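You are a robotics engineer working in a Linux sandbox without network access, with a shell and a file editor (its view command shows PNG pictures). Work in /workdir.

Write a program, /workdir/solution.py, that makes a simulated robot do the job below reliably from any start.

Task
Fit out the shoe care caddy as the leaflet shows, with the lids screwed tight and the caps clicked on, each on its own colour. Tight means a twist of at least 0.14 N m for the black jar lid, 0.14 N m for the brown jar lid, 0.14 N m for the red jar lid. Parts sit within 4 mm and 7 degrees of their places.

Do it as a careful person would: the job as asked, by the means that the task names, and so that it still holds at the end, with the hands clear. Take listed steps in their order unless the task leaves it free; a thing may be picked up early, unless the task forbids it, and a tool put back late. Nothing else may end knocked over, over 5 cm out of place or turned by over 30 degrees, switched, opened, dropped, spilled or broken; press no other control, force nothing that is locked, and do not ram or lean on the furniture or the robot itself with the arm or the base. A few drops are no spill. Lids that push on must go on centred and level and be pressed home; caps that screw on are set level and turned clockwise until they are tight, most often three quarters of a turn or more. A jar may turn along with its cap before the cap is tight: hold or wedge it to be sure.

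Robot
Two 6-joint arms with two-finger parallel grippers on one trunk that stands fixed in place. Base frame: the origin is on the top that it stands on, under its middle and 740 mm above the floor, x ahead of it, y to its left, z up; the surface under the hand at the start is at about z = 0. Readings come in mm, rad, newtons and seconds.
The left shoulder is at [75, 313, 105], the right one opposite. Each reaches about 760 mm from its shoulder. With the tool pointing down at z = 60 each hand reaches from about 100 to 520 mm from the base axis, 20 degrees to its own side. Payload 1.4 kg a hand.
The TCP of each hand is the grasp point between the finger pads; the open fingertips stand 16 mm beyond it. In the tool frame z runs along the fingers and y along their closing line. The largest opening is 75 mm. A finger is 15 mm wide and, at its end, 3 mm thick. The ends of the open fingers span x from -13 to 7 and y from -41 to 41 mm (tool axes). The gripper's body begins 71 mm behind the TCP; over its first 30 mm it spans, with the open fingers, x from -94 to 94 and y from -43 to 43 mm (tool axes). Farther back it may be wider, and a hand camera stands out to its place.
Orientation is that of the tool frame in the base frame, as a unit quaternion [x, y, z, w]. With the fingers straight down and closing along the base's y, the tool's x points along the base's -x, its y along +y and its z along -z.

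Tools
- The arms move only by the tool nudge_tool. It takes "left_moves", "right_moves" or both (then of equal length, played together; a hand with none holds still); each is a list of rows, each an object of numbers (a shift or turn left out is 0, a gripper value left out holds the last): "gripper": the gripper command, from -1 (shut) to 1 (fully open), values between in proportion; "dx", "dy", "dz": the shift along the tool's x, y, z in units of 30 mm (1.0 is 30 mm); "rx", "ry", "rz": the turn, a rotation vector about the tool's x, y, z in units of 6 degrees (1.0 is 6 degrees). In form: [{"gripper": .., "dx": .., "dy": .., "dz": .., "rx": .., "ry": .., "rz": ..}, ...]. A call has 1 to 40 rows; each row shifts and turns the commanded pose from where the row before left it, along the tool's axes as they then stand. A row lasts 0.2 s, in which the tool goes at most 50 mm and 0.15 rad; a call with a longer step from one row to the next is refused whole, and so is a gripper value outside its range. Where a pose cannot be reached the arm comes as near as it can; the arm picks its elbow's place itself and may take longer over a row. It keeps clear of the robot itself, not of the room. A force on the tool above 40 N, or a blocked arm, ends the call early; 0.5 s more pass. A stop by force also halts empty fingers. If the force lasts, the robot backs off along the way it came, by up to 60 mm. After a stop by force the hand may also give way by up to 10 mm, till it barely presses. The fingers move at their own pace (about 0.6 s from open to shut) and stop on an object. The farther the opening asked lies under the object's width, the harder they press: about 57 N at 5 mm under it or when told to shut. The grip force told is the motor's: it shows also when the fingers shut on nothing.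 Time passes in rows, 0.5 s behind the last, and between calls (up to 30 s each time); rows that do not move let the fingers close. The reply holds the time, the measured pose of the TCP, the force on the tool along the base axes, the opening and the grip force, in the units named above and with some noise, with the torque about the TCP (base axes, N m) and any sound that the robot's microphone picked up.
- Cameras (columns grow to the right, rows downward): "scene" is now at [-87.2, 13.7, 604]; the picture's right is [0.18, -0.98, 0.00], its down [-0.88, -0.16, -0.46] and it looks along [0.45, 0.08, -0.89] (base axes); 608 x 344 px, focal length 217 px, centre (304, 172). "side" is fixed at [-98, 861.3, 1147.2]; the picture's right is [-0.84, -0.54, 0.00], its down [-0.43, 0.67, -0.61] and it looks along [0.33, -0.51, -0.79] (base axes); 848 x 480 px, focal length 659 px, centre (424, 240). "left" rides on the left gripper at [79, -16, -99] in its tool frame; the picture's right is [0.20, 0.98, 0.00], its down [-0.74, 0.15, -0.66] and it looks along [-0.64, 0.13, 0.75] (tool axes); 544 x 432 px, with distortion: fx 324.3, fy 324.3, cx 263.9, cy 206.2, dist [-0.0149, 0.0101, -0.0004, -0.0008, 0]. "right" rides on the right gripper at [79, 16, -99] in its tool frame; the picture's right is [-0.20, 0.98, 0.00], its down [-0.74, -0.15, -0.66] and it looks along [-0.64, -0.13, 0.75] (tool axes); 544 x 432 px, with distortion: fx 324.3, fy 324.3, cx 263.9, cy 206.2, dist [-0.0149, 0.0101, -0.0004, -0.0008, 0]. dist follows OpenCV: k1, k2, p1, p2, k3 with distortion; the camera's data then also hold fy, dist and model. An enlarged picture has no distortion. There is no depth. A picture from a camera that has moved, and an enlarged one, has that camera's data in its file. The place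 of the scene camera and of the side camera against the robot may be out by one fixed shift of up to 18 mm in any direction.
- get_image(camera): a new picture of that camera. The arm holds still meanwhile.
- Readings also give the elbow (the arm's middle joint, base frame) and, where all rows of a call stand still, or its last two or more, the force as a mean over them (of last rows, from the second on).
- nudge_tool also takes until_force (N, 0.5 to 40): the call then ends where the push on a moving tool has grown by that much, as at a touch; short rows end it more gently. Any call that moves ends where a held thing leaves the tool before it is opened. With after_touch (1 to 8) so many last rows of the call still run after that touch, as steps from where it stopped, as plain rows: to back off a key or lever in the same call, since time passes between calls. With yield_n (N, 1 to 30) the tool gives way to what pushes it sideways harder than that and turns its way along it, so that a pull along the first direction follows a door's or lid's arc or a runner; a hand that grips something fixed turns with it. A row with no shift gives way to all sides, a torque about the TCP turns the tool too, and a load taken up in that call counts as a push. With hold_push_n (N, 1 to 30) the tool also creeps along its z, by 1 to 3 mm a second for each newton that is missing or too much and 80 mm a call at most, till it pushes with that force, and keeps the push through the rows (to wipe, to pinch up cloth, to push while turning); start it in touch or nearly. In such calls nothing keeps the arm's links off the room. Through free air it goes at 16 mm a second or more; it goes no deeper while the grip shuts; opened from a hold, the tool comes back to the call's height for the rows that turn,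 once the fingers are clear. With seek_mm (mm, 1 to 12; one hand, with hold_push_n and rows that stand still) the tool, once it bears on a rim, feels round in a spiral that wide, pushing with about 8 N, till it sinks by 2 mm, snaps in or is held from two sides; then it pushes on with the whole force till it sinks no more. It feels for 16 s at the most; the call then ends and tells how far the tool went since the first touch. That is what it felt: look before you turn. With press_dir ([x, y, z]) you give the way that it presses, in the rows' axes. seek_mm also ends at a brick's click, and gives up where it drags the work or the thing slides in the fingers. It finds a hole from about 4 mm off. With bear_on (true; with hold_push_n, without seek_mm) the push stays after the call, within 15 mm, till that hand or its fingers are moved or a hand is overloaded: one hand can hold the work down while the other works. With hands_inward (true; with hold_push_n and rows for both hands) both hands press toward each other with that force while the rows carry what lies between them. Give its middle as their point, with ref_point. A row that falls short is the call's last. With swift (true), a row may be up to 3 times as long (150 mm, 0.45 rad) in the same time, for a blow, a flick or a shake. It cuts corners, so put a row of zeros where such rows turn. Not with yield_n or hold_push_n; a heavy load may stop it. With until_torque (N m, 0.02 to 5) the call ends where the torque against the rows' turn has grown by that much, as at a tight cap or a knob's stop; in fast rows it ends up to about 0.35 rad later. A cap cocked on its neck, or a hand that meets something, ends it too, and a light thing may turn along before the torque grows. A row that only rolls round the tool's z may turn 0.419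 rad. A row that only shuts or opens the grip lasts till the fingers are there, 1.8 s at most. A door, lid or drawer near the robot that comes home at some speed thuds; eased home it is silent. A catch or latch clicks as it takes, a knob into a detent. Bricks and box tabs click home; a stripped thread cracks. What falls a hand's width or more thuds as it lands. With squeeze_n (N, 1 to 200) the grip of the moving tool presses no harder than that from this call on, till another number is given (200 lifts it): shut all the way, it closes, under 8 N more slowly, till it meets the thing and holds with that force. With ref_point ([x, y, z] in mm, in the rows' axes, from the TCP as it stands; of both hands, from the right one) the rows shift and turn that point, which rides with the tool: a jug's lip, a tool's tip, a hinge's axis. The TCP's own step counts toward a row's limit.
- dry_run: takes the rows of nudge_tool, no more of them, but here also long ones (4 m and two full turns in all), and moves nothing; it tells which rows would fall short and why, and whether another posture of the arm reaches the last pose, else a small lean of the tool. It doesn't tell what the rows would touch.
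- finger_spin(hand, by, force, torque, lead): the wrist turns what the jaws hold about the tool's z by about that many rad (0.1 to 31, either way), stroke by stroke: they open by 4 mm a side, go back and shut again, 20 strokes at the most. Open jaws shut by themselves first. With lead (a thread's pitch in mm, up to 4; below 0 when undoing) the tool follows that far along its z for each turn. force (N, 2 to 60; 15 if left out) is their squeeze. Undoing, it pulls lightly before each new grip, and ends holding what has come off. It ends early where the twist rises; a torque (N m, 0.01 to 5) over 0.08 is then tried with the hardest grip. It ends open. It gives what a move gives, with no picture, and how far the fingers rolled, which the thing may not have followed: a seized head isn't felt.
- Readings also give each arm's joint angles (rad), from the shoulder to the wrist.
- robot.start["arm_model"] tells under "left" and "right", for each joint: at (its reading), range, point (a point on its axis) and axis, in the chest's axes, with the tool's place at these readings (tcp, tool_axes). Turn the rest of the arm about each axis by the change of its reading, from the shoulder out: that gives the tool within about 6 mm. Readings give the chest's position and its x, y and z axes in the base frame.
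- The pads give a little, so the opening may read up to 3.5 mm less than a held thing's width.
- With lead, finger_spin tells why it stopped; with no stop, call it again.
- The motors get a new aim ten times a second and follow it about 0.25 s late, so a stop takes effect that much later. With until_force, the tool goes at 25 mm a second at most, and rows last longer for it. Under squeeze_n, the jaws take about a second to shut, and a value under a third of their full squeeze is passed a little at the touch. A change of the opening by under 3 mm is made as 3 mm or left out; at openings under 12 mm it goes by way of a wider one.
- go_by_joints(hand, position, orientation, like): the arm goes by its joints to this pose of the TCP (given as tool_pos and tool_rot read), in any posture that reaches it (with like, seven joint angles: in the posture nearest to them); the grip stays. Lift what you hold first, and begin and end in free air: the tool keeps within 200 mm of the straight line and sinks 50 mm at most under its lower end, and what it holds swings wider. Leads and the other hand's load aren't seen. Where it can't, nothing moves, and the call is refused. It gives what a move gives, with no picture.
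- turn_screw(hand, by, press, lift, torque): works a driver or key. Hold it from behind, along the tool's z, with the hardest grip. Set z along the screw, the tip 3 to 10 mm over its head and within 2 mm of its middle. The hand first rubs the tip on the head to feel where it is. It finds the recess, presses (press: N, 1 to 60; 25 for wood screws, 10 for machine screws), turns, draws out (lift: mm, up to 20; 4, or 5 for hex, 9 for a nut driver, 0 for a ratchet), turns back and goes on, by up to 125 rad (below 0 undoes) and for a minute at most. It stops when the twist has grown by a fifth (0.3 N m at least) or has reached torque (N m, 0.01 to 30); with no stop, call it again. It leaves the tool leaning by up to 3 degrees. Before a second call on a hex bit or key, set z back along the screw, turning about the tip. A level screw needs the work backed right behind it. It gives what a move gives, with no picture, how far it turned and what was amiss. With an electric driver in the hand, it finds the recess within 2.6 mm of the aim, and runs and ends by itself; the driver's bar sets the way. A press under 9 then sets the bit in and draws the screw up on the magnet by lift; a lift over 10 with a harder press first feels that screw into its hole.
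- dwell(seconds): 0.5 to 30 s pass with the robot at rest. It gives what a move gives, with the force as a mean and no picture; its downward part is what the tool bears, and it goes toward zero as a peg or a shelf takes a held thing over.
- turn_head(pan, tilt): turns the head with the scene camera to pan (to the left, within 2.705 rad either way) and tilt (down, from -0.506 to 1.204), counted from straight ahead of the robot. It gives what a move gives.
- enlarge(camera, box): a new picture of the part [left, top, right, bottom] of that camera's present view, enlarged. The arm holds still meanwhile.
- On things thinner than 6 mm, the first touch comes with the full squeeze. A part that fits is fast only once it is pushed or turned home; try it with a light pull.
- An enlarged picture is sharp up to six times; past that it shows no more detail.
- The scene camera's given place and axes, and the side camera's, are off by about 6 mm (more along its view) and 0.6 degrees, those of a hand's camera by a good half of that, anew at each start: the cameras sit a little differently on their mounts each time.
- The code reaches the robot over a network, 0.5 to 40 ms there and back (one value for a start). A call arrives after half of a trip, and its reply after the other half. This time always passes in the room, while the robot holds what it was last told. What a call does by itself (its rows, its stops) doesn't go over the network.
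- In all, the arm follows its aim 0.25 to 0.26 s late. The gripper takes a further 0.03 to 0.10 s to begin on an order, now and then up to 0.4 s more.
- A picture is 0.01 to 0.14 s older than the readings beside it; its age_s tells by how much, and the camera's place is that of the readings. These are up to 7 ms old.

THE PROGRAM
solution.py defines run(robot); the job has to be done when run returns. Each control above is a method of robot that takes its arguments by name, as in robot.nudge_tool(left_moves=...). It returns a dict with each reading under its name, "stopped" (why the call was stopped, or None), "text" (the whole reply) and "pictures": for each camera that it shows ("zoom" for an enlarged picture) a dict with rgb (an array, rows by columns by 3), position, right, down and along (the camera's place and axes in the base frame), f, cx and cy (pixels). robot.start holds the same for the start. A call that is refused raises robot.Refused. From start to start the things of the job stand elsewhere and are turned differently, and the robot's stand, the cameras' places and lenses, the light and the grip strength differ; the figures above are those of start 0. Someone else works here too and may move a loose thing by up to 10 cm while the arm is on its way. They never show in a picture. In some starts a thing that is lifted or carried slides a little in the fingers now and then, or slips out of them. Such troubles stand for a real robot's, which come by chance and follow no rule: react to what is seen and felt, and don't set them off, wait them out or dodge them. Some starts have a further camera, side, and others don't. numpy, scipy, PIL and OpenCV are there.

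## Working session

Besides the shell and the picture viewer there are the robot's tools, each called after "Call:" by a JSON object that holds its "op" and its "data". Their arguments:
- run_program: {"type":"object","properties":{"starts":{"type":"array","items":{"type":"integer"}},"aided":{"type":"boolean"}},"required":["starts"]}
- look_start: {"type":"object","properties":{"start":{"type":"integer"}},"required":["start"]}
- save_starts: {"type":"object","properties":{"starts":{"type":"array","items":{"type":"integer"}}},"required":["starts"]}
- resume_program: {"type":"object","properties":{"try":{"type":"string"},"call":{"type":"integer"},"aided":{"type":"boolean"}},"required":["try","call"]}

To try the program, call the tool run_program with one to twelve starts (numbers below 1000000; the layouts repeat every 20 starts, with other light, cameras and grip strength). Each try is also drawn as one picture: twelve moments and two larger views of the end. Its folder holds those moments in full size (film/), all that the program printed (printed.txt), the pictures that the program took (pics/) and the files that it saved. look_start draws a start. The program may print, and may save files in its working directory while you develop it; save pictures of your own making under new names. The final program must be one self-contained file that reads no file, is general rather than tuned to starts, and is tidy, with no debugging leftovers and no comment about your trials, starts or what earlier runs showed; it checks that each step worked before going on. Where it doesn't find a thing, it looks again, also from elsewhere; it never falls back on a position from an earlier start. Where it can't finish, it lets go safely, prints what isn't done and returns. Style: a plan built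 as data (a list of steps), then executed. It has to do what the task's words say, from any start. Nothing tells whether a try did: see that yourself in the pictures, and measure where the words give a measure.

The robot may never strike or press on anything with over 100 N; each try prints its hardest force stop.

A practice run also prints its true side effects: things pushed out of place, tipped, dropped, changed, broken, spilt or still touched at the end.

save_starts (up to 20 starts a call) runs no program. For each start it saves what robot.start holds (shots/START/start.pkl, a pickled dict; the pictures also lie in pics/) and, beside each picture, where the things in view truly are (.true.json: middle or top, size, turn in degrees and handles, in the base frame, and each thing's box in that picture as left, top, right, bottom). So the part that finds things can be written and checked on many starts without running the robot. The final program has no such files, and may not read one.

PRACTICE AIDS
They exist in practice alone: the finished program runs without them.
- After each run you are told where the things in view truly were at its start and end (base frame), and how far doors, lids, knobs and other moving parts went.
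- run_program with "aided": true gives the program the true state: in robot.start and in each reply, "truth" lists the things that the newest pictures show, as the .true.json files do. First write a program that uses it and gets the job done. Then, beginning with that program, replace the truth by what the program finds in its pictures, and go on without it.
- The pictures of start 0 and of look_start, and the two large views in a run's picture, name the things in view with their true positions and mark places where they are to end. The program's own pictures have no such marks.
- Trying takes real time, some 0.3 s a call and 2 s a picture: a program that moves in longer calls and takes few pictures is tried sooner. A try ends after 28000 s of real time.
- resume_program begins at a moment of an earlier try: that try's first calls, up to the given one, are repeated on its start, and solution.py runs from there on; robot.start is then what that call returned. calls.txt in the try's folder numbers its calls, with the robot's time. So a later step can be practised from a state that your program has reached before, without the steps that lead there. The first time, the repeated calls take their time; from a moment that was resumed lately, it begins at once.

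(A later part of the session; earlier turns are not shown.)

View /workdir/runs/049_start72/film.png

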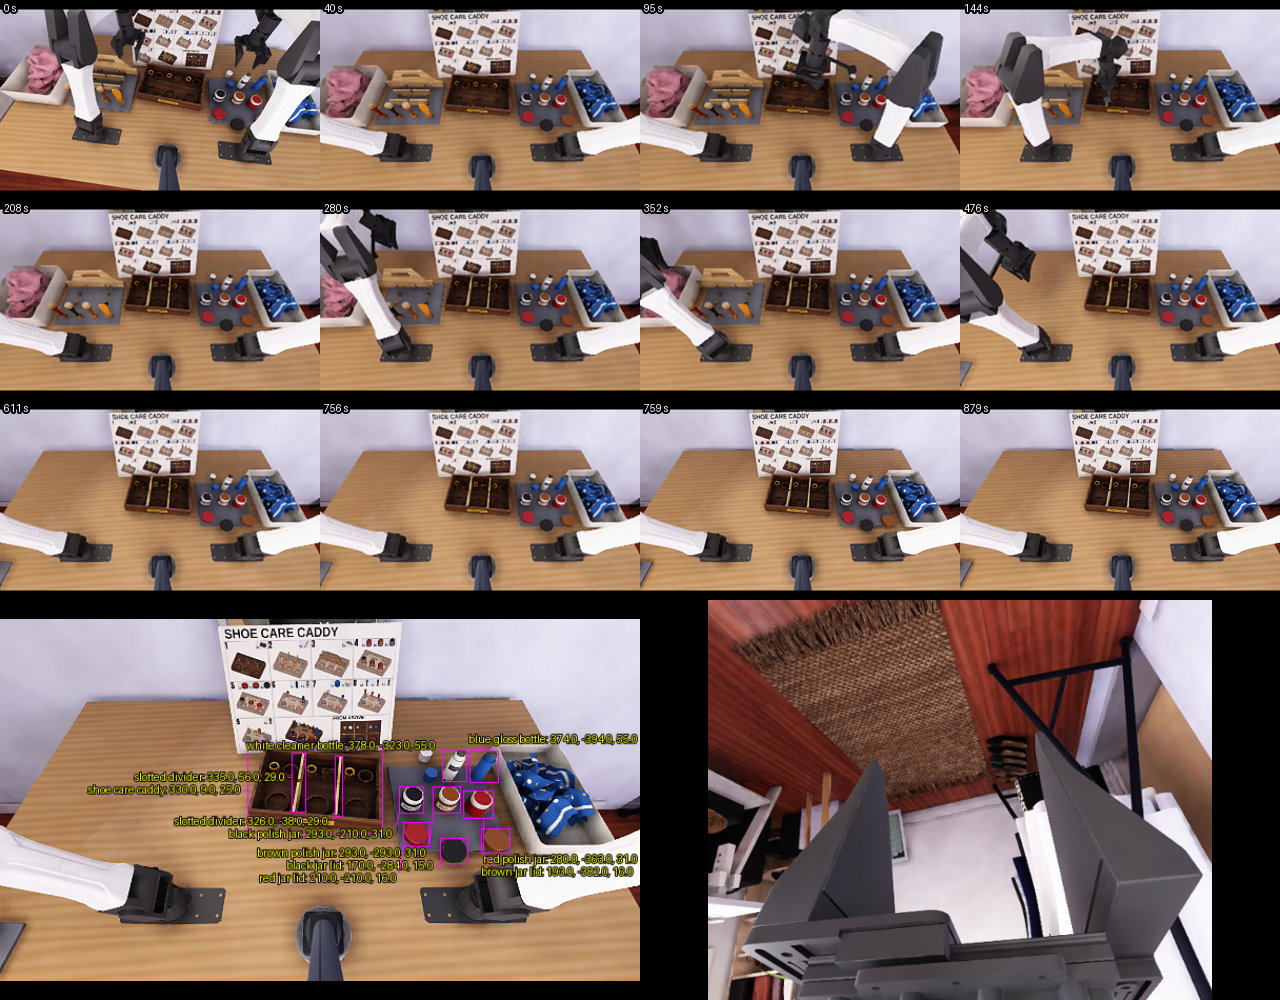

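```bash
cd /workdir/dev; export OMP_NUM_THREADS=1; ./lg 049_start72 "slipped" "heard: thud, thud" "hunt|weigh|located|^view.*f=324|spot|fit v[0-9]* handle|^found|^missing" 75 200 | grep -v "fit v.*blur" | cut -c1-230; cat hunt.py
```

```text
missing handle panel [392.0, 333.0, 66.0] y-90 t0
 hunt handle panel [((0.99), ([425., 362., 48.]), ([-0. , -0.74, 0.68])), ((0.96), ([410., 335., 71.]), ([-0.14, -0.67, 0.73])), ((0.95), ([381., 300., 106.]), ([-0.48, -0.63, 0.6])), ((0.94), ([402.,
view 60 #112 cam=[262.43 443.44 243.68] f=324
view 61 #114 cam=[331.96 184.15 229.04] f=324
 hunt handle panel [((0.69), ([425., 359., 52.]), ([0.02, -0.73, 0.68])), ((0.66), ([633., 516., 51.]), ([-0.44, -0.76, -0.48])), ((0.66), ([412., 346., 62.]), ([-0. , -0.43, 0.9])), ((0.65), ([426., 
 weigh handle panel 0.27 [429.62 360.51 49.05] [0.01 -0.69 0.73] [(0.41, 265), (0.36, 221), (0.3, 194)]
 weigh handle panel 0.1 [633.62 517.61 51.83] [-0.41 -0.78 -0.48] [(0.18, 140), (0.14, 230), (0.17, 207)]
 weigh handle panel 0.34 [413.97 346.04 60.81] [-0.01 -0.41 0.91] [(0.4, 361), (0.37, 320), (0.35, 217)]
 weigh handle panel 0.25 [426.94 320.93 52.22] [-0.01 0.64 0.76] [(0.38, 250), (0.31, 245), (0.33, 199)]
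 weigh handle panel 0.1 [619.42 492.37 61.] [-0.42 -0.83 -0.36] [(0.19, 148), (0.11, 249), (0.19, 213)]
 located handle panel flat True 0.34
found handle panel True [413.97 346.04 62.94] [-0. -0.34 0.94]
view 62 #116 cam=[297.62 256.72 188.63] f=324
missing handle panel [398.0, 384.0, 66.0] y-90 t6
 hunt handle panel [((1.19), ([562., 599., 132.]), ([0.03, 0.8 , 0.6])), ((1.15), ([684., 417., 22.]), ([-0.16, 0.89, -0.42])), ((1.15), ([660., 415., 43.]), ([-0.33, 0.88, -0.34])), ((1.09), ([688., 
view 70 #127 cam=[284.28 523.9 192.62] f=324
view 71 #129 cam=[404.71 295.25 187.6] f=324
 hunt handle panel [((1.76), ([733., 480., 49.]), ([-0.15, -0.76, 0.63])), ((1.76), ([743., 457., 45.]), ([-0.1 , -0.76, 0.65])), ((1.75), ([732., 456., 49.]), ([-0.08, -0.76, 0.65])), ((1.74), ([749.
 weigh handle panel 0.08 [728.64 481.28 44.59] [-0.19 -0.7 0.69] [(0.16, 279), (0.1, 245), (0.16, 180)]
 weigh handle panel 0.12 [743.48 457.18 43.5] [-0.11 -0.7 0.7] [(0.31, 283), (0.21, 268), (0.01, 165)]
 weigh handle panel 0.11 [730.91 455. 45.25] [-0.1 -0.7 0.71] [(0.26, 292), (0.16, 260), (0.1, 166)]
 weigh handle panel 0.08 [746.42 499.2 35.62] [-0.09 -0.68 0.72] [(0.15, 261), (0.17, 218), (0.09, 155)]
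 weigh handle panel 0.0 [763.71 503.36 33.16] [0.03 -0.74 0.67] [(0.0, 236), (0.01, 211), (0.0, 152)]
view 73 #133 cam=[398.64 442.61 194.61] f=324
 hunt handle panel [((1.85), ([751., 567., 44.]), ([-0.1 , -0.76, 0.65])), ((1.84), ([761., 584., 40.]), ([-0.07, -0.76, 0.65])), ((1.83), ([736., 516., 50.]), ([-0.11, -0.76, 0.64])), ((1.83), ([722.
 weigh handle panel 0.07 [749.41 565.44 41.94] [-0.12 -0.69 0.71] [(0.12, 284), (0.14, 234)]
 weigh handle panel 0.03 [761.99 582.21 41.82] [-0.06 -0.76 0.64] [(0.1, 316), (0.01, 272)]
 weigh handle panel 0.14 [734.41 514.78 48.26] [-0.11 -0.74 0.66] [(0.37, 307), (0.14, 259)]
 weigh handle panel 0.09 [720.96 515.12 57.1] [-0.25 -0.71 0.66] [(0.25, 292), (0.06, 243)]
 weigh handle panel 0.04 [755.71 478.79 37.8] [-0. -0.74 0.67] [(0.09, 314), (0.06, 265)]
 hunt handle panel [((1.69), ([500., -597., 100.]), ([-0.32, -0.77, 0.54])), ((1.69), ([485., -597., 99.]), ([-0.34, -0.83, 0.43])), ((1.59), ([560., -628., 69.]), ([0.31, 0.77, 0.56])), ((1.54), ([47
 hunt handle panel [((0.35), ([273., -572., 79.]), ([0.3 , 0.91, -0.28])), ((0.25), ([89., -139., 54.]), ([0.16, -0.75, 0.65])), ((0.24), ([84., -132., 67.]), ([0.21, -0.73, 0.65])), ((0.23), ([87., -
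 hunt handle panel [((0.63), ([406., 386., 61.]), ([-0.05, 0.48, 0.88])), ((0.57), ([427., 363., 47.]), ([0.19, 0.71, 0.68])), ((0.57), ([389., 358., 69.]), ([0.08, 0.09, 0.99])), ((0.56), ([395., 357
 hunt handle panel [((0.13), ([85., 161., 49.]), ([0.11, 0.7 , 0.7])), ((0.13), ([60., 130., 98.]), ([-0.68, -0.72, 0.13])), ((0.13), ([74., 131., 48.]), ([-0.09, 0.72, 0.69])), ((0.12), ([52., -145.,
 hunt handle panel [((1.24), ([520., 647., 129.]), ([-0. , -0.8, 0.6])), ((1.15), ([536., 670., 131.]), ([0.08, -0.84, 0.54])), ((1.04), ([504., 621., 122.]), ([-0.19, 0.81, -0.56])), ((1.03), ([499.,
 hunt handle panel [((0.86), ([385., 377., 66.]), ([-0.19, 0.07, 0.98])), ((0.85), ([376., 379., 72.]), ([-0.1 , 0.15, 0.98])), ((0.83), ([395., 358., 94.]), ([-0.5 , -0.71, 0.49])), ((0.83), ([409., 
view 81 #143 cam=[292.91 -525.81 212.39] f=324
view 82 #145 cam=[403.51 -383.54 190.08] f=324
 hunt handle panel [((1.9), ([564., -705., 40.]), ([-0.07, -0.76, 0.65])), ((1.89), ([562., -691., 40.]), ([-0.07, -0.76, 0.65])), ((1.87), ([578., -711., 36.]), ([-0.05, -0.79, 0.61])), ((1.86), ([56
 weigh handle panel 0.02 [563.81 -704.34 39.56] [-0.09 -0.73 0.68] [(0.04, 246), (0.04, 192), (0.03, 184)]
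 weigh handle panel 0.03 [560.72 -690.22 36.62] [-0.05 -0.72 0.69] [(0.02, 262), (0.07, 216), (0.05, 179)]
 weigh handle panel 0.02 [580.26 -709.43 37.79] [-0.03 -0.8 0.6] [(0.02, 274), (0.06, 219), (0.0, 202)]
 weigh handle panel 0.01 [561.48 -734.02 35.5] [0.1 -0.73 0.67] [(0.01, 242), (0.0, 159), (0.06, 179)]
 weigh handle panel 0.01 [548.16 -701.74 39.41] [0.05 -0.72 0.69] [(0.01, 254), (0.01, 201), (0.05, 179)]
view 84 #149 cam=[323.27 -553.33 169.89] f=324
view 85 #151 cam=[416.68 -316.85 185.04] f=324
 hunt handle panel [((1.91), ([627., -704., 36.]), ([-0.02, -0.76, 0.65])), ((1.9), ([598., -728., 31.]), ([0.01, -0.76, 0.65])), ((1.89), ([618., -730., 32.]), ([0.01, -0.76, 0.65])), ((1.89), ([584.
 weigh handle panel 0.02 [627.29 -703.36 36.75] [-0. -0.75 0.66] [(0.02, 284), (0.04, 266), (0.05, 154)]
 weigh handle panel 0.01 [598.99 -725.3 32.24] [0.16 -0.73 0.67] [(0.0, 221), (0.02, 174), (0.04, 117)]
 weigh handle panel 0.0 [618.26 -729.83 32.47] [0.03 -0.75 0.66] [(0.0, 218), (0.01, 176), (0.02, 103)]
 weigh handle panel 0.04 [583.48 -670.77 32.85] [0.05 -0.82 -0.57] [(0.03, 281), (0.06, 260), (0.13, 169)]
 weigh handle panel 0.05 [653.26 -675.46 37.84] [0.04 -0.81 0.58] [(0.06, 291), (0.1, 263), (0.09, 163)]
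view 87 #155 cam=[269.63 562.72 195.46] f=324
view 88 #157 cam=[405.07 312.8 206.97] f=324
 hunt handle panel [((1.72), ([743., 570., 39.]), ([-0.06, -0.76, 0.65])), ((1.71), ([734., 543., 42.]), ([-0.08, -0.76, 0.65])), ((1.71), ([763., 599., 34.]), ([0. , -0.76, 0.65])), ((1.7), ([738., 5
 weigh handle panel 0.07 [743.91 573.89 40.49] [-0.03 -0.67 0.74] [(0.16, 238), (0.13, 236), (0.05, 181)]
 weigh handle panel 0.18 [731.45 542.58 38.26] [-0.02 -0.74 0.67] [(0.36, 297), (0.28, 264), (0.24, 221)]
 weigh handle panel 0.03 [763.29 599.06 36.07] [-0.03 -0.71 0.71] [(0.04, 178), (0.08, 214), (0.04, 159)]
 weigh handle panel 0.1 [735.41 555.44 31.42] [-0.1 -0.74 0.67] [(0.12, 227), (0.28, 235), (0.08, 168)]
 weigh handle panel 0.12 [711.81 543.69 51.48] [-0.16 -0.61 0.78] [(0.19, 246), (0.26, 253), (0.16, 188)]
view 89 #159 cam=[242.83 400.24 246.75] f=324
 spot handle panel 0.44 [565.37 373.52 0.04] [-0. 1. 0.01]
 spot handle panel 0.45 [565.67 404.68 -0.29] [0. 1. 0.01]
 spot handle panel 0.24 [534.27 378.61 6.49] [-0.01 1. -0.]
from vision import *
from itertools import product
from scipy.cluster.vq import kmeans2

# ------------------------------------------------------------ fallen things
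# A thing that has fallen may lean anywhere.  Many poses are tried against the colours of several views.


def traced(bodies, eye, rays):
    """As trace, for a whole picture of rays."""
    pieces = [trace(bodies, eye, some) for some in np.array_split(rays.reshape(-1, 3), 12)]
    depth, colour, _ = map(np.concatenate, zip(*pieces))
    return depth.reshape(rays.shape[:2]), colour.reshape(rays.shape)


class Clues:
    """What each pixel of a view says for or against a shape being there, in front of the known bodies."""

    def __init__(self, view, shape, bodies, point):
        scale = view.f / np.linalg.norm(point - view.frame[:3, 3])
        self.view, self.coarse = view.shrunk(max(scale / 1.2, 1)), view.shrunk(max(scale / 0.6, 1))
        self.shape, self.bodies, self.eye, seen = shape, bodies, view.frame[:3, 3], self.coarse.soft
        grid = np.stack(np.meshgrid(*map(np.arange, self.coarse.size)), -1)
        self.depth, behind = traced(bodies, self.eye, self.coarse.rays(grid))
        usual = np.max([likeness(seen, np.roll(behind, shift, (0, 1))) for shift in product((-1, 0, 1), repeat=2)], 0)
        tones = [lit * top + (1 - lit) * side for top, side in shape.colours for lit in (0, 0.5, 1)]
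        own = np.nan_to_num([likeness(seen, colour) for colour in tones], nan=0.3)
        self.odds = np.nan_to_num(np.log((own + 0.05) / (usual + 0.05))).astype(np.float32)

    def support(self, points, normals, tones):
        """How much the view speaks for each point of the shape's surface."""
        view, rays = self.coarse, self.eye - points
        reach, pixels = np.linalg.norm(rays, axis=-1), view.project(points)
        u, v = np.moveaxis(np.clip(pixels + 0.5, 0, view.size - 1).astype(int), -1, 0)
        facing = np.maximum(np.einsum("...i,...i->...", rays, normals) / reach, 0)
        return facing * self.odds[tones, v, u] * (view.inside(pixels, 1) & (reach < self.depth[v, u] + 5))

    def edges_at(self, frame):
        return expected_edges(self.view, self.shape, frame, self.bodies)


class Hunt:
    """A search for a shape in any attitude, within some radius of a point on the table."""

    CELL = 3.0

    def __init__(self, shape, bodies, middle, radius):
        self.shape, self.random = shape, np.random.default_rng(0)
        self.middle, self.radius = np.array([*middle[:2], 0.0]), radius
        line = np.arange(-radius - shape.radius, radius + shape.radius, self.CELL)
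        rays = unit(np.stack(np.meshgrid(line, line, [-FAR / 10], indexing="ij"), -1)[:, :, 0])
        self.heights = FAR / 10 + traced(bodies, self.middle + FAR / 10 * UP, rays)[0] * rays[..., 2]
        self.corner, hits = self.middle[:2] + line[0], []
        for eye in shape.middle + 9 * shape.radius * unit(self.random.standard_normal((80, 3))):
            rays = unit(shape.middle + shape.radius * self.random.uniform(-1, 1, (300, 3)) - eye)
            depth, normal, piece = shape.cast(eye, rays)
            hits.append(np.c_[eye + rays * depth[:, None] - shape.middle, 8 * normal, 4 * piece][depth < FAR])
        hits = np.vstack(hits)
        patches, members = kmeans2(hits, hits[::len(hits) // 140], iter=4)
        self.points, self.normals, self.pieces = patches[:, :3], patches[:, 3:6] / 8, np.rint(patches[:, 6] / 4).astype(int)
        self.areas = 4 * np.bincount(members, minlength=len(patches)) / len(hits)

    def airspace(self, points):
        """How far points are over what lies under them."""
        cells = np.clip((points[..., :2] - self.corner) / self.CELL + 0.5, 0, len(self.heights) - 1).astype(int)
        return points[..., 2] - self.heights[cells[..., 0], cells[..., 1]]

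    def scores(self, clues, places, axes):
        points, normals = places[:, None] + self.points @ axes.transpose(0, 2, 1), self.normals @ axes.transpose(0, 2, 1)
        tones = 3 * self.pieces + np.rint(2 * np.clip(normals[..., 2], 0, 1)).astype(int)
        air = self.airspace(points)
        toll = 0.1 * np.clip(-air - 3, 0, 12).mean(1) + 0.02 * np.maximum(air.min(1) - 6, 0)
        return np.mean([clue.support(points, normals, tones) for clue in clues], 0) @ self.areas - toll

    def proposals(self, clue, flat, count):
        """Poses over the pixels that look most like the shape, turned anyhow or in one of the flat ways."""
        view, random = clue.coarse, self.random
        pixels = np.stack(np.meshgrid(*map(np.arange, view.size)), -1).reshape(-1, 2)
        near = np.linalg.norm(view.on_level(pixels, 20) - self.middle, axis=1) < self.radius
        weights = np.maximum(cv2.GaussianBlur(clue.odds.max(0), (0, 0), 2.5).ravel(), 0) ** 3 * near + 1e-9
        pixels = pixels[random.choice(len(pixels), count, p=weights / weights.sum())]
        axes = Rotation.from_quat(random.standard_normal((count, 4))).as_matrix()
        axes[::2] = np.array(flat)[random.integers(len(flat), size=len(axes[::2]))]
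        points = self.points @ axes.transpose(0, 2, 1)
        places = view.on_level(pixels, random.uniform(5, 60, (count, 1)))
        places -= 0.7 * points[np.arange(count), random.integers(len(self.points), size=count)]
        return places - np.percentile(self.airspace(places[:, None] + points), 4, axis=1)[:, None] * UP, axes

    def best(self, clues, flat):
        """The poses that the views speak for most, with their scores, the best first."""
        drawn = [self.proposals(clue, flat, 1500) for clue in clues * (6 // len(clues))]
        scores = np.concatenate([self.scores(clues, *some) for some in drawn])
        places, axes = map(np.concatenate, zip(*drawn))
        levers = np.sqrt(np.mean(np.sum(self.points ** 2, 1, keepdims=True) - self.points ** 2, 0))
        for step, count in zip(np.geomspace(10, 0.8, 24), np.geomspace(400, 24, 24)):
            keep = np.argsort(-scores)[:int(count)]
            scores, places, axes = scores[keep], places[keep], axes[keep]
            for _ in range(12):
                moves = step * self.random.standard_normal((len(keep), 6)) * (self.random.random((len(keep), 6)) < 0.6)
                trial = places + moves[:, :3], axes @ Rotation.from_rotvec(moves[:, 3:] / levers).as_matrix()
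                new = self.scores(clues, *trial)
                better = new > scores
                scores[better], places[better], axes[better] = new[better], trial[0][better], trial[1][better]
        return [(scores[k], pose(places[k], axes[k]) @ pose(-self.shape.middle)) for k in np.argsort(-scores)]
```

```bash
cd /workdir/dev; cat survey.py
```

```text
from rig import *
from itertools import product

# ------------------------------------------------------------------ survey

def in_axes(frame, spread):
    """A covariance given in the room's axes, in those of a frame."""
    turn = np.kron(np.eye(2), frame[:3, :3].T)
    return turn @ spread @ turn.T


def on_table(thing, frame):
    """The nearest pose flat on the table, and how unsure that is."""
    flat = pose([*frame[:2, 3], 0], rot("z", np.arctan2(frame[1, 0], frame[0, 0])))
    return flat, spread_of([10, 10, 0.2], [0.03, 0.03, 4])


# The things that stand about: name, shape, the middle and the radius of the part
# of the table to search first, and the headings to try.
FURNISHINGS = [
    ("rack", rack_shape(), (420, 400), 200, headings(range(-110, -69, 5))),
    ("caddy", caddy_shape(), (310, 60), 220, headings(range(0, 180, 10))),
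    ("mat", mat_shape(), (330, -230), 200, headings(range(-16, 17, 8))),
    ("low tub", tub_shape(152.4, 82.7, 51.4, 40, (25, 75, 160)), (340, -480), 140, headings(range(-16, 17, 8))),
    ("high tub", tub_shape(145, 115, 103, 95, (185, 115, 135)), (330, 670), 140, headings(range(-12, 13, 6))),
    ("leaflet", leaflet_shape(), (470, 80), 140, headings(range(-6, 7, 6))),
]
TIPPINGS = np.array([expm(deg(angle) * turn[0]) for angle in range(0, 21, 2) for turn in headings(range(0, 360, 15))])
NEEDED = ("caddy", "rack")
TILES = [(x, y) for y in (-280, 50, 380) for x in (390, 215)]  # views from the head that cover the table
SMALL_TILES = [(x, y) for y in range(-380, 500, 210) for x in (400, 220)]  # and from the hands


class Survey(Rig):
    """Finds the things on the table, and finds out how the cameras and arms sit."""

    def travel(self, arm, goal, grip=None):
        """Take the hand and its load to these joint angles, round what is in the way."""
        load = arm.load and (arm.load, arm.load.local)
        planner = Planner(arm.load, self.bodies(arm, arm.load))
        for leeway in (LEEWAY, 8.0) * (goal is not None):
            stations = planner.way(arm, arm.q, goal, max(arm.opening, grip or 0), load, leeway)
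            if stations:
                return self.follow(arm, stations[1:], grip)
        raise Trouble(f"there is no free way for the {arm.hand} arm")

    def park(self, arm):
        if np.abs(arm.q - parking(arm)).max() > 0.2:
            self.travel(arm, parking(arm))

    def go_alone(self, arm, goal, grip=None):
        """As travel, with the other arm out of the way."""
        for other in self.arms:
            if other is not arm:
                self.park(other)
        self.travel(arm, goal, grip)

    def wake(self):
        """Raise the arms out of the head's view, and see how each camera sits over its fingers."""
        for arm in self.arms:
            self.sight(self.view_of(arm.camera, self.robot.start["pictures"][arm.hand]), arm)
            rungs = Planner(None, []).ladder(arm, arm.q, arm.opening, None)[0]
            self.follow(arm, [*rungs[1:9], poised(arm, arm.q[0], 330, 240), parking(arm)])
        self.call("turn_head", pan=0.0, tilt=1.0)
        picture = self.robot.get_image(camera="scene")["pictures"]["scene"]
        self.head.put(View(picture).told, spread_of(11, 0.6))
        self.wide = self.view_of(self.head, picture)

    def doubt(self, thing):
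        """How a thing may have moved without anybody having taken it away."""
        if isinstance(thing.parent, Arm):
            pads = adjoint(inv(thing.local) @ pose(PAD))
            return pads @ spread_of([3, 0.3, 3], [1.5, 6, 1.5]) @ pads.T
        if thing.parent is self.things["rack"]:
            return thing.spread([1, 1, 0.1], 1.5)
        if thing.parent is not None:
            return thing.spread([1, 1, 0.3], 0.5) if thing.done else thing.spread([2, 2, 1], 3)
        keep = np.diag([1, 1, 1, 1, 1, 0.01 if isinstance(thing, Part) and thing.kind.round else 1])
        return keep @ in_axes(thing.frame, spread_of([6, 6, 0.1], [0.1, 0.1, 4])) @ keep

    def confirm(self, view, thing):
        """Fit a thing where it should be or near there, and take in what is seen."""
        fit = self.fit(view, thing)
        if isinstance(thing, Thing) and fit.count >= 15 and not (fit.good and fit.share > 0.7):
            wider = self.fit(view, thing, self.doubt(thing))
            swing = thing.tilt_between(wider.frame, thing.frame) if isinstance(thing.parent, Arm) else 0.0
            wider.good &= swing < deg(5) or wider.share > 0.75 and wider.merit > wider.share - 0.02
            if swing > deg(2.5) and thing.kind is DAUBER:  # it swings toward the hand's camera, which can't tell how far
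                wider.good &= view.camera is self.head and wider.share > 0.6
            if wider.good and (not fit.good or wider.share > fit.share + 0.08 and wider.hits > 1.15 * fit.hits):
                thing.loosen(self.doubt(thing))
                fit = wider
        if fit.good:
            self.accept(view, thing, fit)
        return fit

    def swung(self, part, views):
        """Whether views from two sides agree that a held part has swung in the fingers; if so, take that in."""
        def shares(local):
            part.local = local
            return np.array([self.fit(view, part, doubt / 16).share for view in views])

        doubt, before, hand = self.doubt(part), part.local, inv(part.parent.frame)
        guesses = [hand @ self.fit(view, part, doubt).frame for view in views]
        trials = [(shares(guess), guess) for guess in guesses if part.tilt_between(guess, before) > deg(4)]
        if not trials:
            return False
        best, guess = max(trials, key=lambda trial: trial[0].sum())
        gains = best - shares(before)
        log('   swing', part.name, round(np.degrees(part.tilt_between(guess, before))), best, gains)  # dev
        if gains.min() < -0.02 or gains.sum() < 0.18 or best.sum() < 1.1:
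            return False
        part.put(guess, doubt / 4 + spread_of(0.01, 0.001), part.parent)
        for view in views:
            self.sight(view, part)
        return True

    def look(self, arm, *things):
        return self.examine(self.hand_view(arm), things)

    def examine(self, view, things):
        fits = [self.confirm(view, thing) for thing in things]
        for thing, fit in zip(things, fits):
            if fit.good and self.turn_about(view, thing):
                raise Trouble(f"the {thing.name} is the other way round")
        return fits

    def turn_about(self, view, cap):
        """A cap's outline is the same either way, but its open end is darker inside than on its rim.
        Turn the cap about if the view shows the other end than was thought."""
        if not (isinstance(cap, Part) and cap.kind is CAP and not isinstance(cap.parent, Part)):
            return False
        eye, length, angles = view.camera.frame[:3, 3], cap.shape.high[2], deg(np.arange(0, 360, 10))
        facing = unit(apply(inv(cap.frame), eye) - cap.shape.middle)[2]
        rings = apply(cap.frame, [[(r * np.cos(a), r * np.sin(a), length * (facing > 0)) for a in angles]
                                  for r in (7, 9, 12.7, 13.4, 14.1)])
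        view.frame = view.camera.frame
        pixels, reach = view.project(rings), np.linalg.norm(rings - eye, axis=-1)
        depths = trace(self.bodies(cap), eye, view.rays(pixels.reshape(-1, 2)))[0].reshape(reach.shape)
        seen = (view.inside(pixels) & (depths > reach - 2)).all(0)
        if abs(facing) < 0.35 or seen.sum() < 22 or view.f < 0.7 * reach.mean():
            return False
        light = np.log(view.sample(pixels[:, seen])[..., 2] + 25)
        low, middle = np.percentile(light[2:].max(0) - light[:2].mean(0), [25, 50])
        log('   cap end', cap.name, 'facing %.2f low %.2f middle %.2f' % (facing, low, middle))  # dev
        if not (low > 0.15 if facing > 0 else middle < 0.08):
            return False
        cap.put(cap.local @ cap.end_for_end, cap.spread(1.5, 2), cap.parent)
        return True

    def judge(self, view, thing, frame, settle):
        """Try a thing near a pose: how well it fits the view (0 to 1), and where.
        settle gives the nearest pose in which it can rest, and how unsure that is."""
        score, thing.known = 0.0, True
        for _ in range(2):
            thing.put(*settle(thing, frame))
            fit = self.fit(view, thing, within=3 + thing.shape.radius / 12)
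            score, frame = fit.share * colour_fit(view, thing.shape, fit.frame, self.bodies(thing)), fit.frame
            if fit.count < 15 or score < 0.15:
                break
        thing.known = False
        return score * min(fit.count / (15 + 0.1 * len(thing.shape.points)), 1), frame

    def adopt(self, view, thing, frame, settle):
        """Take a thing as found; where it stands on the table tells nothing about the camera."""
        thing.put(*settle(thing, frame))
        thing.known = True
        fit = self.fit(view, thing, within=3 + thing.shape.radius / 12)
        thing.loosen(in_axes(thing.frame, spread_of([100, 100, 0], 0)))
        self.accept(view, thing, fit)

    def from_hands(self, points, turn=-35, tilt=0):
        """Views of these points from a free hand, best the nearer, each with its point and the radius that it covers."""
        for point in points:
            for arm in sorted((arm for arm in self.arms if not arm.load), key=lambda arm: -SIDE[arm.hand] * point[1]):
                q = self.overlook(arm, np.array([*point[:2], 20.0]), turn * SIDE[arm.hand], tilt)
                if q is not None:
                    self.go_alone(arm, q)
                    yield self.hand_view(arm), point, 150
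                    break

    def spot_furnishing(self, thing, view, middle, radius, axes):
        """Search a view for a large thing around a point; True if it is there."""
        thing.known, view.frame = False, view.camera.frame
        whole = joined([(thing.shape, np.eye(4)), *((rider.shape, rider.local) for rider in self.riders(thing))])
        frames = scan(view, whole, [pose([*middle, 0], turn) for turn in axes], self.bodies(), radius, 8, 200)
        frames = [frame for frame in frames if frame[0, 3] > 160][:5]
        if frames and view is self.wide:
            view = self.head_view(frames[0][:3, 3] if thing.name == "leaflet" else apply(frames[0], thing.shape.middle), 500)
        if thing.name == "caddy":
            frames += [frame @ pose(rotation=rot("z", np.pi)) for frame in frames]
        trials = [self.judge(view, thing, frame, on_table) for frame in frames]
        log('furnishing', thing.name, [(round(s, 2), f[:2, 3].round()) for s, f in trials])  # dev
        score, frame = max(trials, key=lambda trial: trial[0], default=(0, None))
        if score > (0.25 if thing.name in NEEDED else 0.15):
            self.adopt(view, thing, frame, on_table)
        return thing.known

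    def find_furnishing(self, thing, middle, radius, axes):
        """Search for a large thing near a point; if the job needs it, also everywhere and from the hands."""
        every = headings(range(0, 360, 10))
        if not (self.spot_furnishing(thing, self.wide, middle, radius, axes) or thing.name not in NEEDED
                or self.spot_furnishing(thing, self.wide_view(), (330, 0), 600, every)
                or any(self.spot_furnishing(thing, *sight, every) for sight in self.from_hands([middle, *TILES]))):
            raise Trouble(f"the {thing.name} is not to be seen")

    def grounds(self):
        return [self.things[name] for name in (*NEEDED, "mat") if self.things[name].known]

    def ground_near(self, point):
        return min(self.grounds(), key=lambda ground: np.linalg.norm(apply(ground.frame, ground.shape.middle)[:2] - point[:2]))

    def terrain(self, points):
        """The height of the top under each point, and how far that is from changing."""
        level, margin = np.zeros(len(points)), np.full(len(points), FAR)
        for ground in self.grounds():
            local = apply(inv(ground.frame), points)
            beyond = np.maximum(ground.shape.low - local, local - ground.shape.high)[:, :2].max(1)
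            level[beyond < 0], margin = MAT_TOP, np.minimum(margin, np.abs(beyond))
        return level, margin

    def rests(self, part, frame):
        """The poses near this one in which a loose part can rest: flat, or tipped over a mat's edge."""
        axes = min((a for attitude, _ in part.attitudes() for a in attitude), key=lambda a: -a[2] @ frame[2, :3])
        if part.kind.round and abs(axes[2, 2]) < 0.5:
            flat = rot("z", np.arctan2(frame[0, 2], -frame[1, 2])) @ rot("x", np.pi / 2)
        else:
            sine = np.cross(frame[:3, :3] @ axes[2], UP)
            flat = expm(unit(sine) * np.arcsin(np.linalg.norm(sine))) @ frame[:3, :3]
        middle = apply(frame, part.shape.middle) * [1, 1, 0]
        points = (np.vstack([part.shape.points, part.skin]) - part.shape.middle) @ flat.T
        heights = (self.terrain(middle + points)[0] - TIPPINGS[:, 2] @ points.T).max(1)
        found = []
        for off_centre in ((0, 0), (5, 0), (-5, 0), (0, 5), (0, -5)):
            k = np.argmin(heights + TIPPINGS[:, 2, :2] @ off_centre + 6 * np.arccos(TIPPINGS[:, 2, 2]) * (part.kind is not LID))
            rest = pose(middle + heights[k] * UP, TIPPINGS[k] @ flat) @ pose(-part.shape.middle)
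            found += [rest] if all(part.tilt_between(rest, other) > deg(6) for other in found) else []
        return found

    def settled(self, part, frame):
        """The nearest pose in which a part can rest, and how unsure that is."""
        rest = min(self.rests(part, frame), key=lambda rest: part.tilt_between(rest, frame))
        level = self.terrain(apply(rest, part.skin))[0]
        flat = np.ptp(level) == 0 or np.abs(rest[2, :3]).max() > 0.9999
        room = spread_of([5, 5, 0.3], [0.1, 0.1, 8]) if flat else spread_of([5, 5, 1], [2.5, 2.5, 8])
        keep = np.diag([1, 1, 1, 1, 1, 0.01 if part.kind.round else 1])
        return rest, keep @ in_axes(rest, room) @ keep + spread_of(0.01, 0.001)

    def guess(self, part, view, middle, radius):
        """Poses around a point in which a view may show a loose part, with their scores."""
        view.frame, guesses, rivals = view.camera.frame, [], self.bodies()
        for attitude, chance in part.attitudes():
            frames = [part.resting(np.array(middle[:2]), axes, MAT_TOP / 2) for axes in attitude]
            free = [frame for frame in scan(view, part.shape, frames, rivals, radius, 4, 20)
                    if view.inside(view.project(apply(frame, part.skin))).all()
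                    and clearances(part.balls(frame), rivals).min() > -7]
            for rest in [rest for frame in free[:3] for rest in self.rests(part, frame)]:
                score, frame = self.judge(view, part, rest, self.settled)
                score *= clearances(part.balls(frame), rivals).min() > -7
                log('   spot', part.name, f'{score:.2f}', frame[:3, 3], frame[2, :3])  # dev
                guesses.append((score * chance, frame, view))
            if any(score > (0.8 if part.kind in (BOTTLE, CAP) else 0.5) for score, *_ in guesses):
                break
        return guesses

    def spot(self, part, sights):
        """Search views for a loose part; True if it is there."""
        part.known, guesses = False, []
        for sight in sights:
            guesses = sorted(guesses + self.guess(part, *sight), key=lambda guess: -guess[0])
            if guesses and guesses[0][0] > 0.62:
                break
        if guesses and guesses[0][0] > 0.36:
            best, frame, view = guesses[0]
            self.adopt(view, part, frame, self.settled)
            part.guesses = []
            for score, frame, _ in guesses:
                guess = inv(part.frame) @ frame
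                if score > 0.6 * best and all(part.differs(guess, other) for _, other in part.guesses):
                    part.guesses.append((score, guess))
        return part.known

    def second_opinion(self, view, part):
        """Choose among the guesses at a part's pose by another view; gives how well that bears the choice out."""
        if self.fit(view, part).count < 40:
            return float(len(part.guesses) == 1)
        trials = [(score, *self.judge(view, part, frame, self.settled))
                  for score, frame in [(score, part.frame @ guess) for score, guess in part.guesses]]
        log('   opinion', part.name, [(round(a, 2), round(b, 2), f[2, :3]) for a, b, f in trials])  # dev
        _, score, frame = max(trials, key=lambda trial: trial[0] + trial[1])
        if score > 0.25:
            self.adopt(view, part, frame, self.settled)
            self.turn_about(view, part)
            part.guesses = [(score, np.eye(4))]
        return score

    def search_by_head(self, parts, points):
        """Search around these points for those of the parts that aren't known."""
        missing = [part for part in parts if not part.known]
        sights = [(self.head_view([*point[:2], 20], 650), point, 260) for point in points if missing]
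        for part in missing:
            self.spot(part, sights)

    def search_by_hands(self, parts, points):
        for point in points:
            missing = [part for part in parts if not part.known]
            for sight, part in product(self.from_hands([point] if missing else []), missing):
                self.spot(part, [sight])

    def clues(self, view, part, point):
        self.confirm(view, self.ground_near(point))
        view.frame = view.camera.frame
        return Clues(view, part.shape, self.bodies(part), np.array([*point[:2], 20]))

    def hunt(self, part, clues, point, radius):
        """The distinct poses around a point in which these views may show a part, with their scores."""
        flat, found = [axes for attitude, _ in part.attitudes() for axes in attitude * (24 // len(attitude))], []
        for score, frame in Hunt(part.shape, self.bodies(part, *self.arms), point, radius).best(clues, flat):
            found += [(score, frame)] if all(part.differs(frame, other) for _, other in found) else []
        log('   hunt', part.name, [(round(s, 2), apply(f, part.shape.middle).round(), f[2, :3]) for s, f in found[:4]])  # dev
        return found

    def weigh(self, part, clues, frame):
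        """Fit a part's edges in several views at once: how well that goes (0 to 1), and where."""
        sights = [(clue.view, clue.edges_at) for clue in clues]
        middle = adjoint(pose(part.shape.middle))
        frame = align(sights, frame, frame, middle @ part.spread(3, 5) @ middle.T, (8, 6, 5, 4, 3, 3)).frame
        fits = [align([sight], frame, frame, part.spread(0.2, 0.1), (3, 2)) for sight in sights]
        scores = [fit.share * colour_fit(clue.view, part.shape, fit.frame, clue.bodies) for fit, clue in zip(fits, clues)]
        score = np.dot(scores, [fit.count for fit in fits]) / (sum(fit.count for fit in fits) + 15)
        log('   weigh', part.name, round(score, 2), apply(frame, part.shape.middle), frame[2, :3], [(round(f.share, 2), f.count) for f in fits])  # dev
        return score, frame

    def locate(self, part, point):
        """Find out from the head and from two sides how a part lies that is near a point; True if it is there."""
        axis, point = part.frame[:3, 2] * part.known, np.array([*point[:2], 20])
        part.known = False
        for arm in self.arms:
            self.park(arm)
        clues = [self.clues(self.head_view(point, 750), part, point)]
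        for turn, tilt in ((-45, 0), (45, -25)):
            clues += [self.clues(view, part, point) for view, *_ in self.from_hands([point], turn, tilt)]
        found = self.hunt(part, clues, point, 70 + part.shape.radius)
        frames = [frame for score, frame in found[:5] if score > 0.7 * found[0][0]]
        frames += [rest for frame in frames[:2] for rest in self.rests(part, frame)[:1] if part.tilt_between(rest, frame) < 0.5]
        score, frame = max((self.weigh(part, clues, frame) for frame in frames), key=lambda entry: entry[0], default=(0, None))
        if score > 0.3:
            if part.kind is CAP and frame[:3, 2] @ axis < -0.8:
                frame = frame @ part.end_for_end
            rest, spread = self.settled(part, frame)
            points = part.skin * ([0, 0, 1] if part.kind.round else 1)
            flat = np.abs(apply(rest, points) - apply(frame, points))[:, 2].mean() < 2.5
            flat &= part.tilt_between(rest, frame) < deg(7)
            part.put(*(rest, spread) if flat else (frame, part.spread(1.2, 1.5)))
            part.known, part.guesses = True, [(score, np.eye(4))]
            for clue in clues:
                self.turn_about(clue.view, part)
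            log('   located', part.name, 'flat', flat, round(score, 2))  # dev
        return part.known

    def track_down(self, part, last):
        """Search for a part that is no longer where it was: near there first, and then everywhere."""
        part.known, tried = False, []
        for points in ([last], TILES):
            for arm in self.arms:
                self.park(arm)
            leads = [lead for point in points for lead in self.hunt(
                part, [self.clues(self.head_view([*point[:2], 20], 600), part, point)], point, 260)[:3]]
            leads.sort(key=lambda lead: -lead[0])
            for score, frame in leads[:6]:
                point = apply(frame, part.shape.middle)
                if score > max(0.15, 0.5 * leads[0][0]) and all(np.linalg.norm(point - other) > 70 for other in tried):
                    tried.append(point)
                    if self.locate(part, point):
                        return
        self.search_by_hands([part], [last, *SMALL_TILES])

    def overlook(self, arm, point, turn, tilt):
        """Joint angles at which the hand's camera looks at a point from well above, best past the fingers."""
        away, options = point[:2] - FOOT[arm.hand][:2], []
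        for swerve, extra, aside, distance in product((0, -0.5), range(-30, 41, 10), (12, 2, -8), range(290, 480, 45)):
            axes = tool_axes(np.arctan2(away[1], away[0]) + deg(turn) * (1 + swerve), deg(tilt + extra))
            camera = pose(rotation=axes) @ arm.camera.local @ pose(rotation=rot("x", deg(aside)))
            q = arm.joints_for(pose(point - distance * camera[:3, 2] - camera[:3, 3], axes))
            options.append((awkwardness(arm, q) - swerve + abs(extra) / 20 - aside / 12 + distance / 200, q))
        bodies = [*self.bodies(arm), (STAND, np.eye(4))]
        return next((q for cost, q in sorted(options, key=lambda entry: entry[0])
                     if cost < np.inf and clearances(arm_skin(arm, q, 75), bodies).min() > 45), None)

    def calibrate(self, arm):
        """Look at known things from a few postures, which shows how the arm's readings are off."""
        own = self.things["rack" if arm.hand == "left" else "mat"]
        caddy = self.things["caddy"]
        for thing, turn, tilt in ((own, 0, 0), (caddy, 30, -10), (caddy, -30, 10)):
            q = self.overlook(arm, apply(thing.frame, thing.shape.middle), turn, tilt) if thing.known else None
            if q is not None:
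                self.go_alone(arm, q)
                view = self.hand_view(arm)
                self.sight(view, arm)
                for other in sorted(self.grounds(), key=lambda other: other is not thing):
                    self.sight(view, other)
                log('arm', arm.hand, np.degrees(arm.errors[:9]), arm.errors[9:12])  # dev

    def inspect(self, parts):
        """Take a second look at loose parts from the hands, and search for those that aren't there."""
        seen, doubtful = [part for part in parts if part.known], []
        while seen:
            group = [part for part in seen if gap(part.frame, seen[0].frame)[0] < 150]
            for view, point, _ in self.from_hands([np.mean([part.frame[:2, 3] for part in group], 0)]):
                self.confirm(view, self.ground_near(point))
                for part in group:
                    if self.second_opinion(view, part) < 0.42 and part.kind in (BOTTLE, CAP):
                        doubtful.append(part)
                    elif not part.known:
                        log('doubted', part.name, part.frame[:3, 3], part.frame[2, :3])  # dev
                        self.spot(part, [(view, part.frame[:2, 3], 60)])
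            seen = [part for part in seen if part not in group]
        for part in doubtful:
            self.locate(part, apply(part.frame, part.shape.middle))
        self.search_by_hands(parts, SMALL_TILES)
        self.search_by_head(parts, TILES)

    def parts(self):
        return [self.things[step.name] for step in PLAN]

    def loose(self):
        """The parts that lie about, the large ones first."""
        return sorted((part for part in self.parts() if part.parent is None), key=lambda part: -np.prod(part.shape.high))

    def survey(self):
        for name, shape, *_ in FURNISHINGS:
            self.things[name] = Thing(self.belief, name, shape)
        for step in PLAN:
            part = self.things[step.name] = Part(self.belief, step)
            if step.racked:
                part.put(pose([*step.racked, MAT_TOP]), part.spread([0.6, 0.4, 0.2], 0.5), self.things["rack"])
                part.known = True
        self.wake()
        for name, _, *where in FURNISHINGS:
            self.find_furnishing(self.things[name], *where)
        self.search_by_head(self.loose(), TILES)
        for arm in self.arms:
            self.calibrate(arm)
        self.inspect(self.loose())
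```

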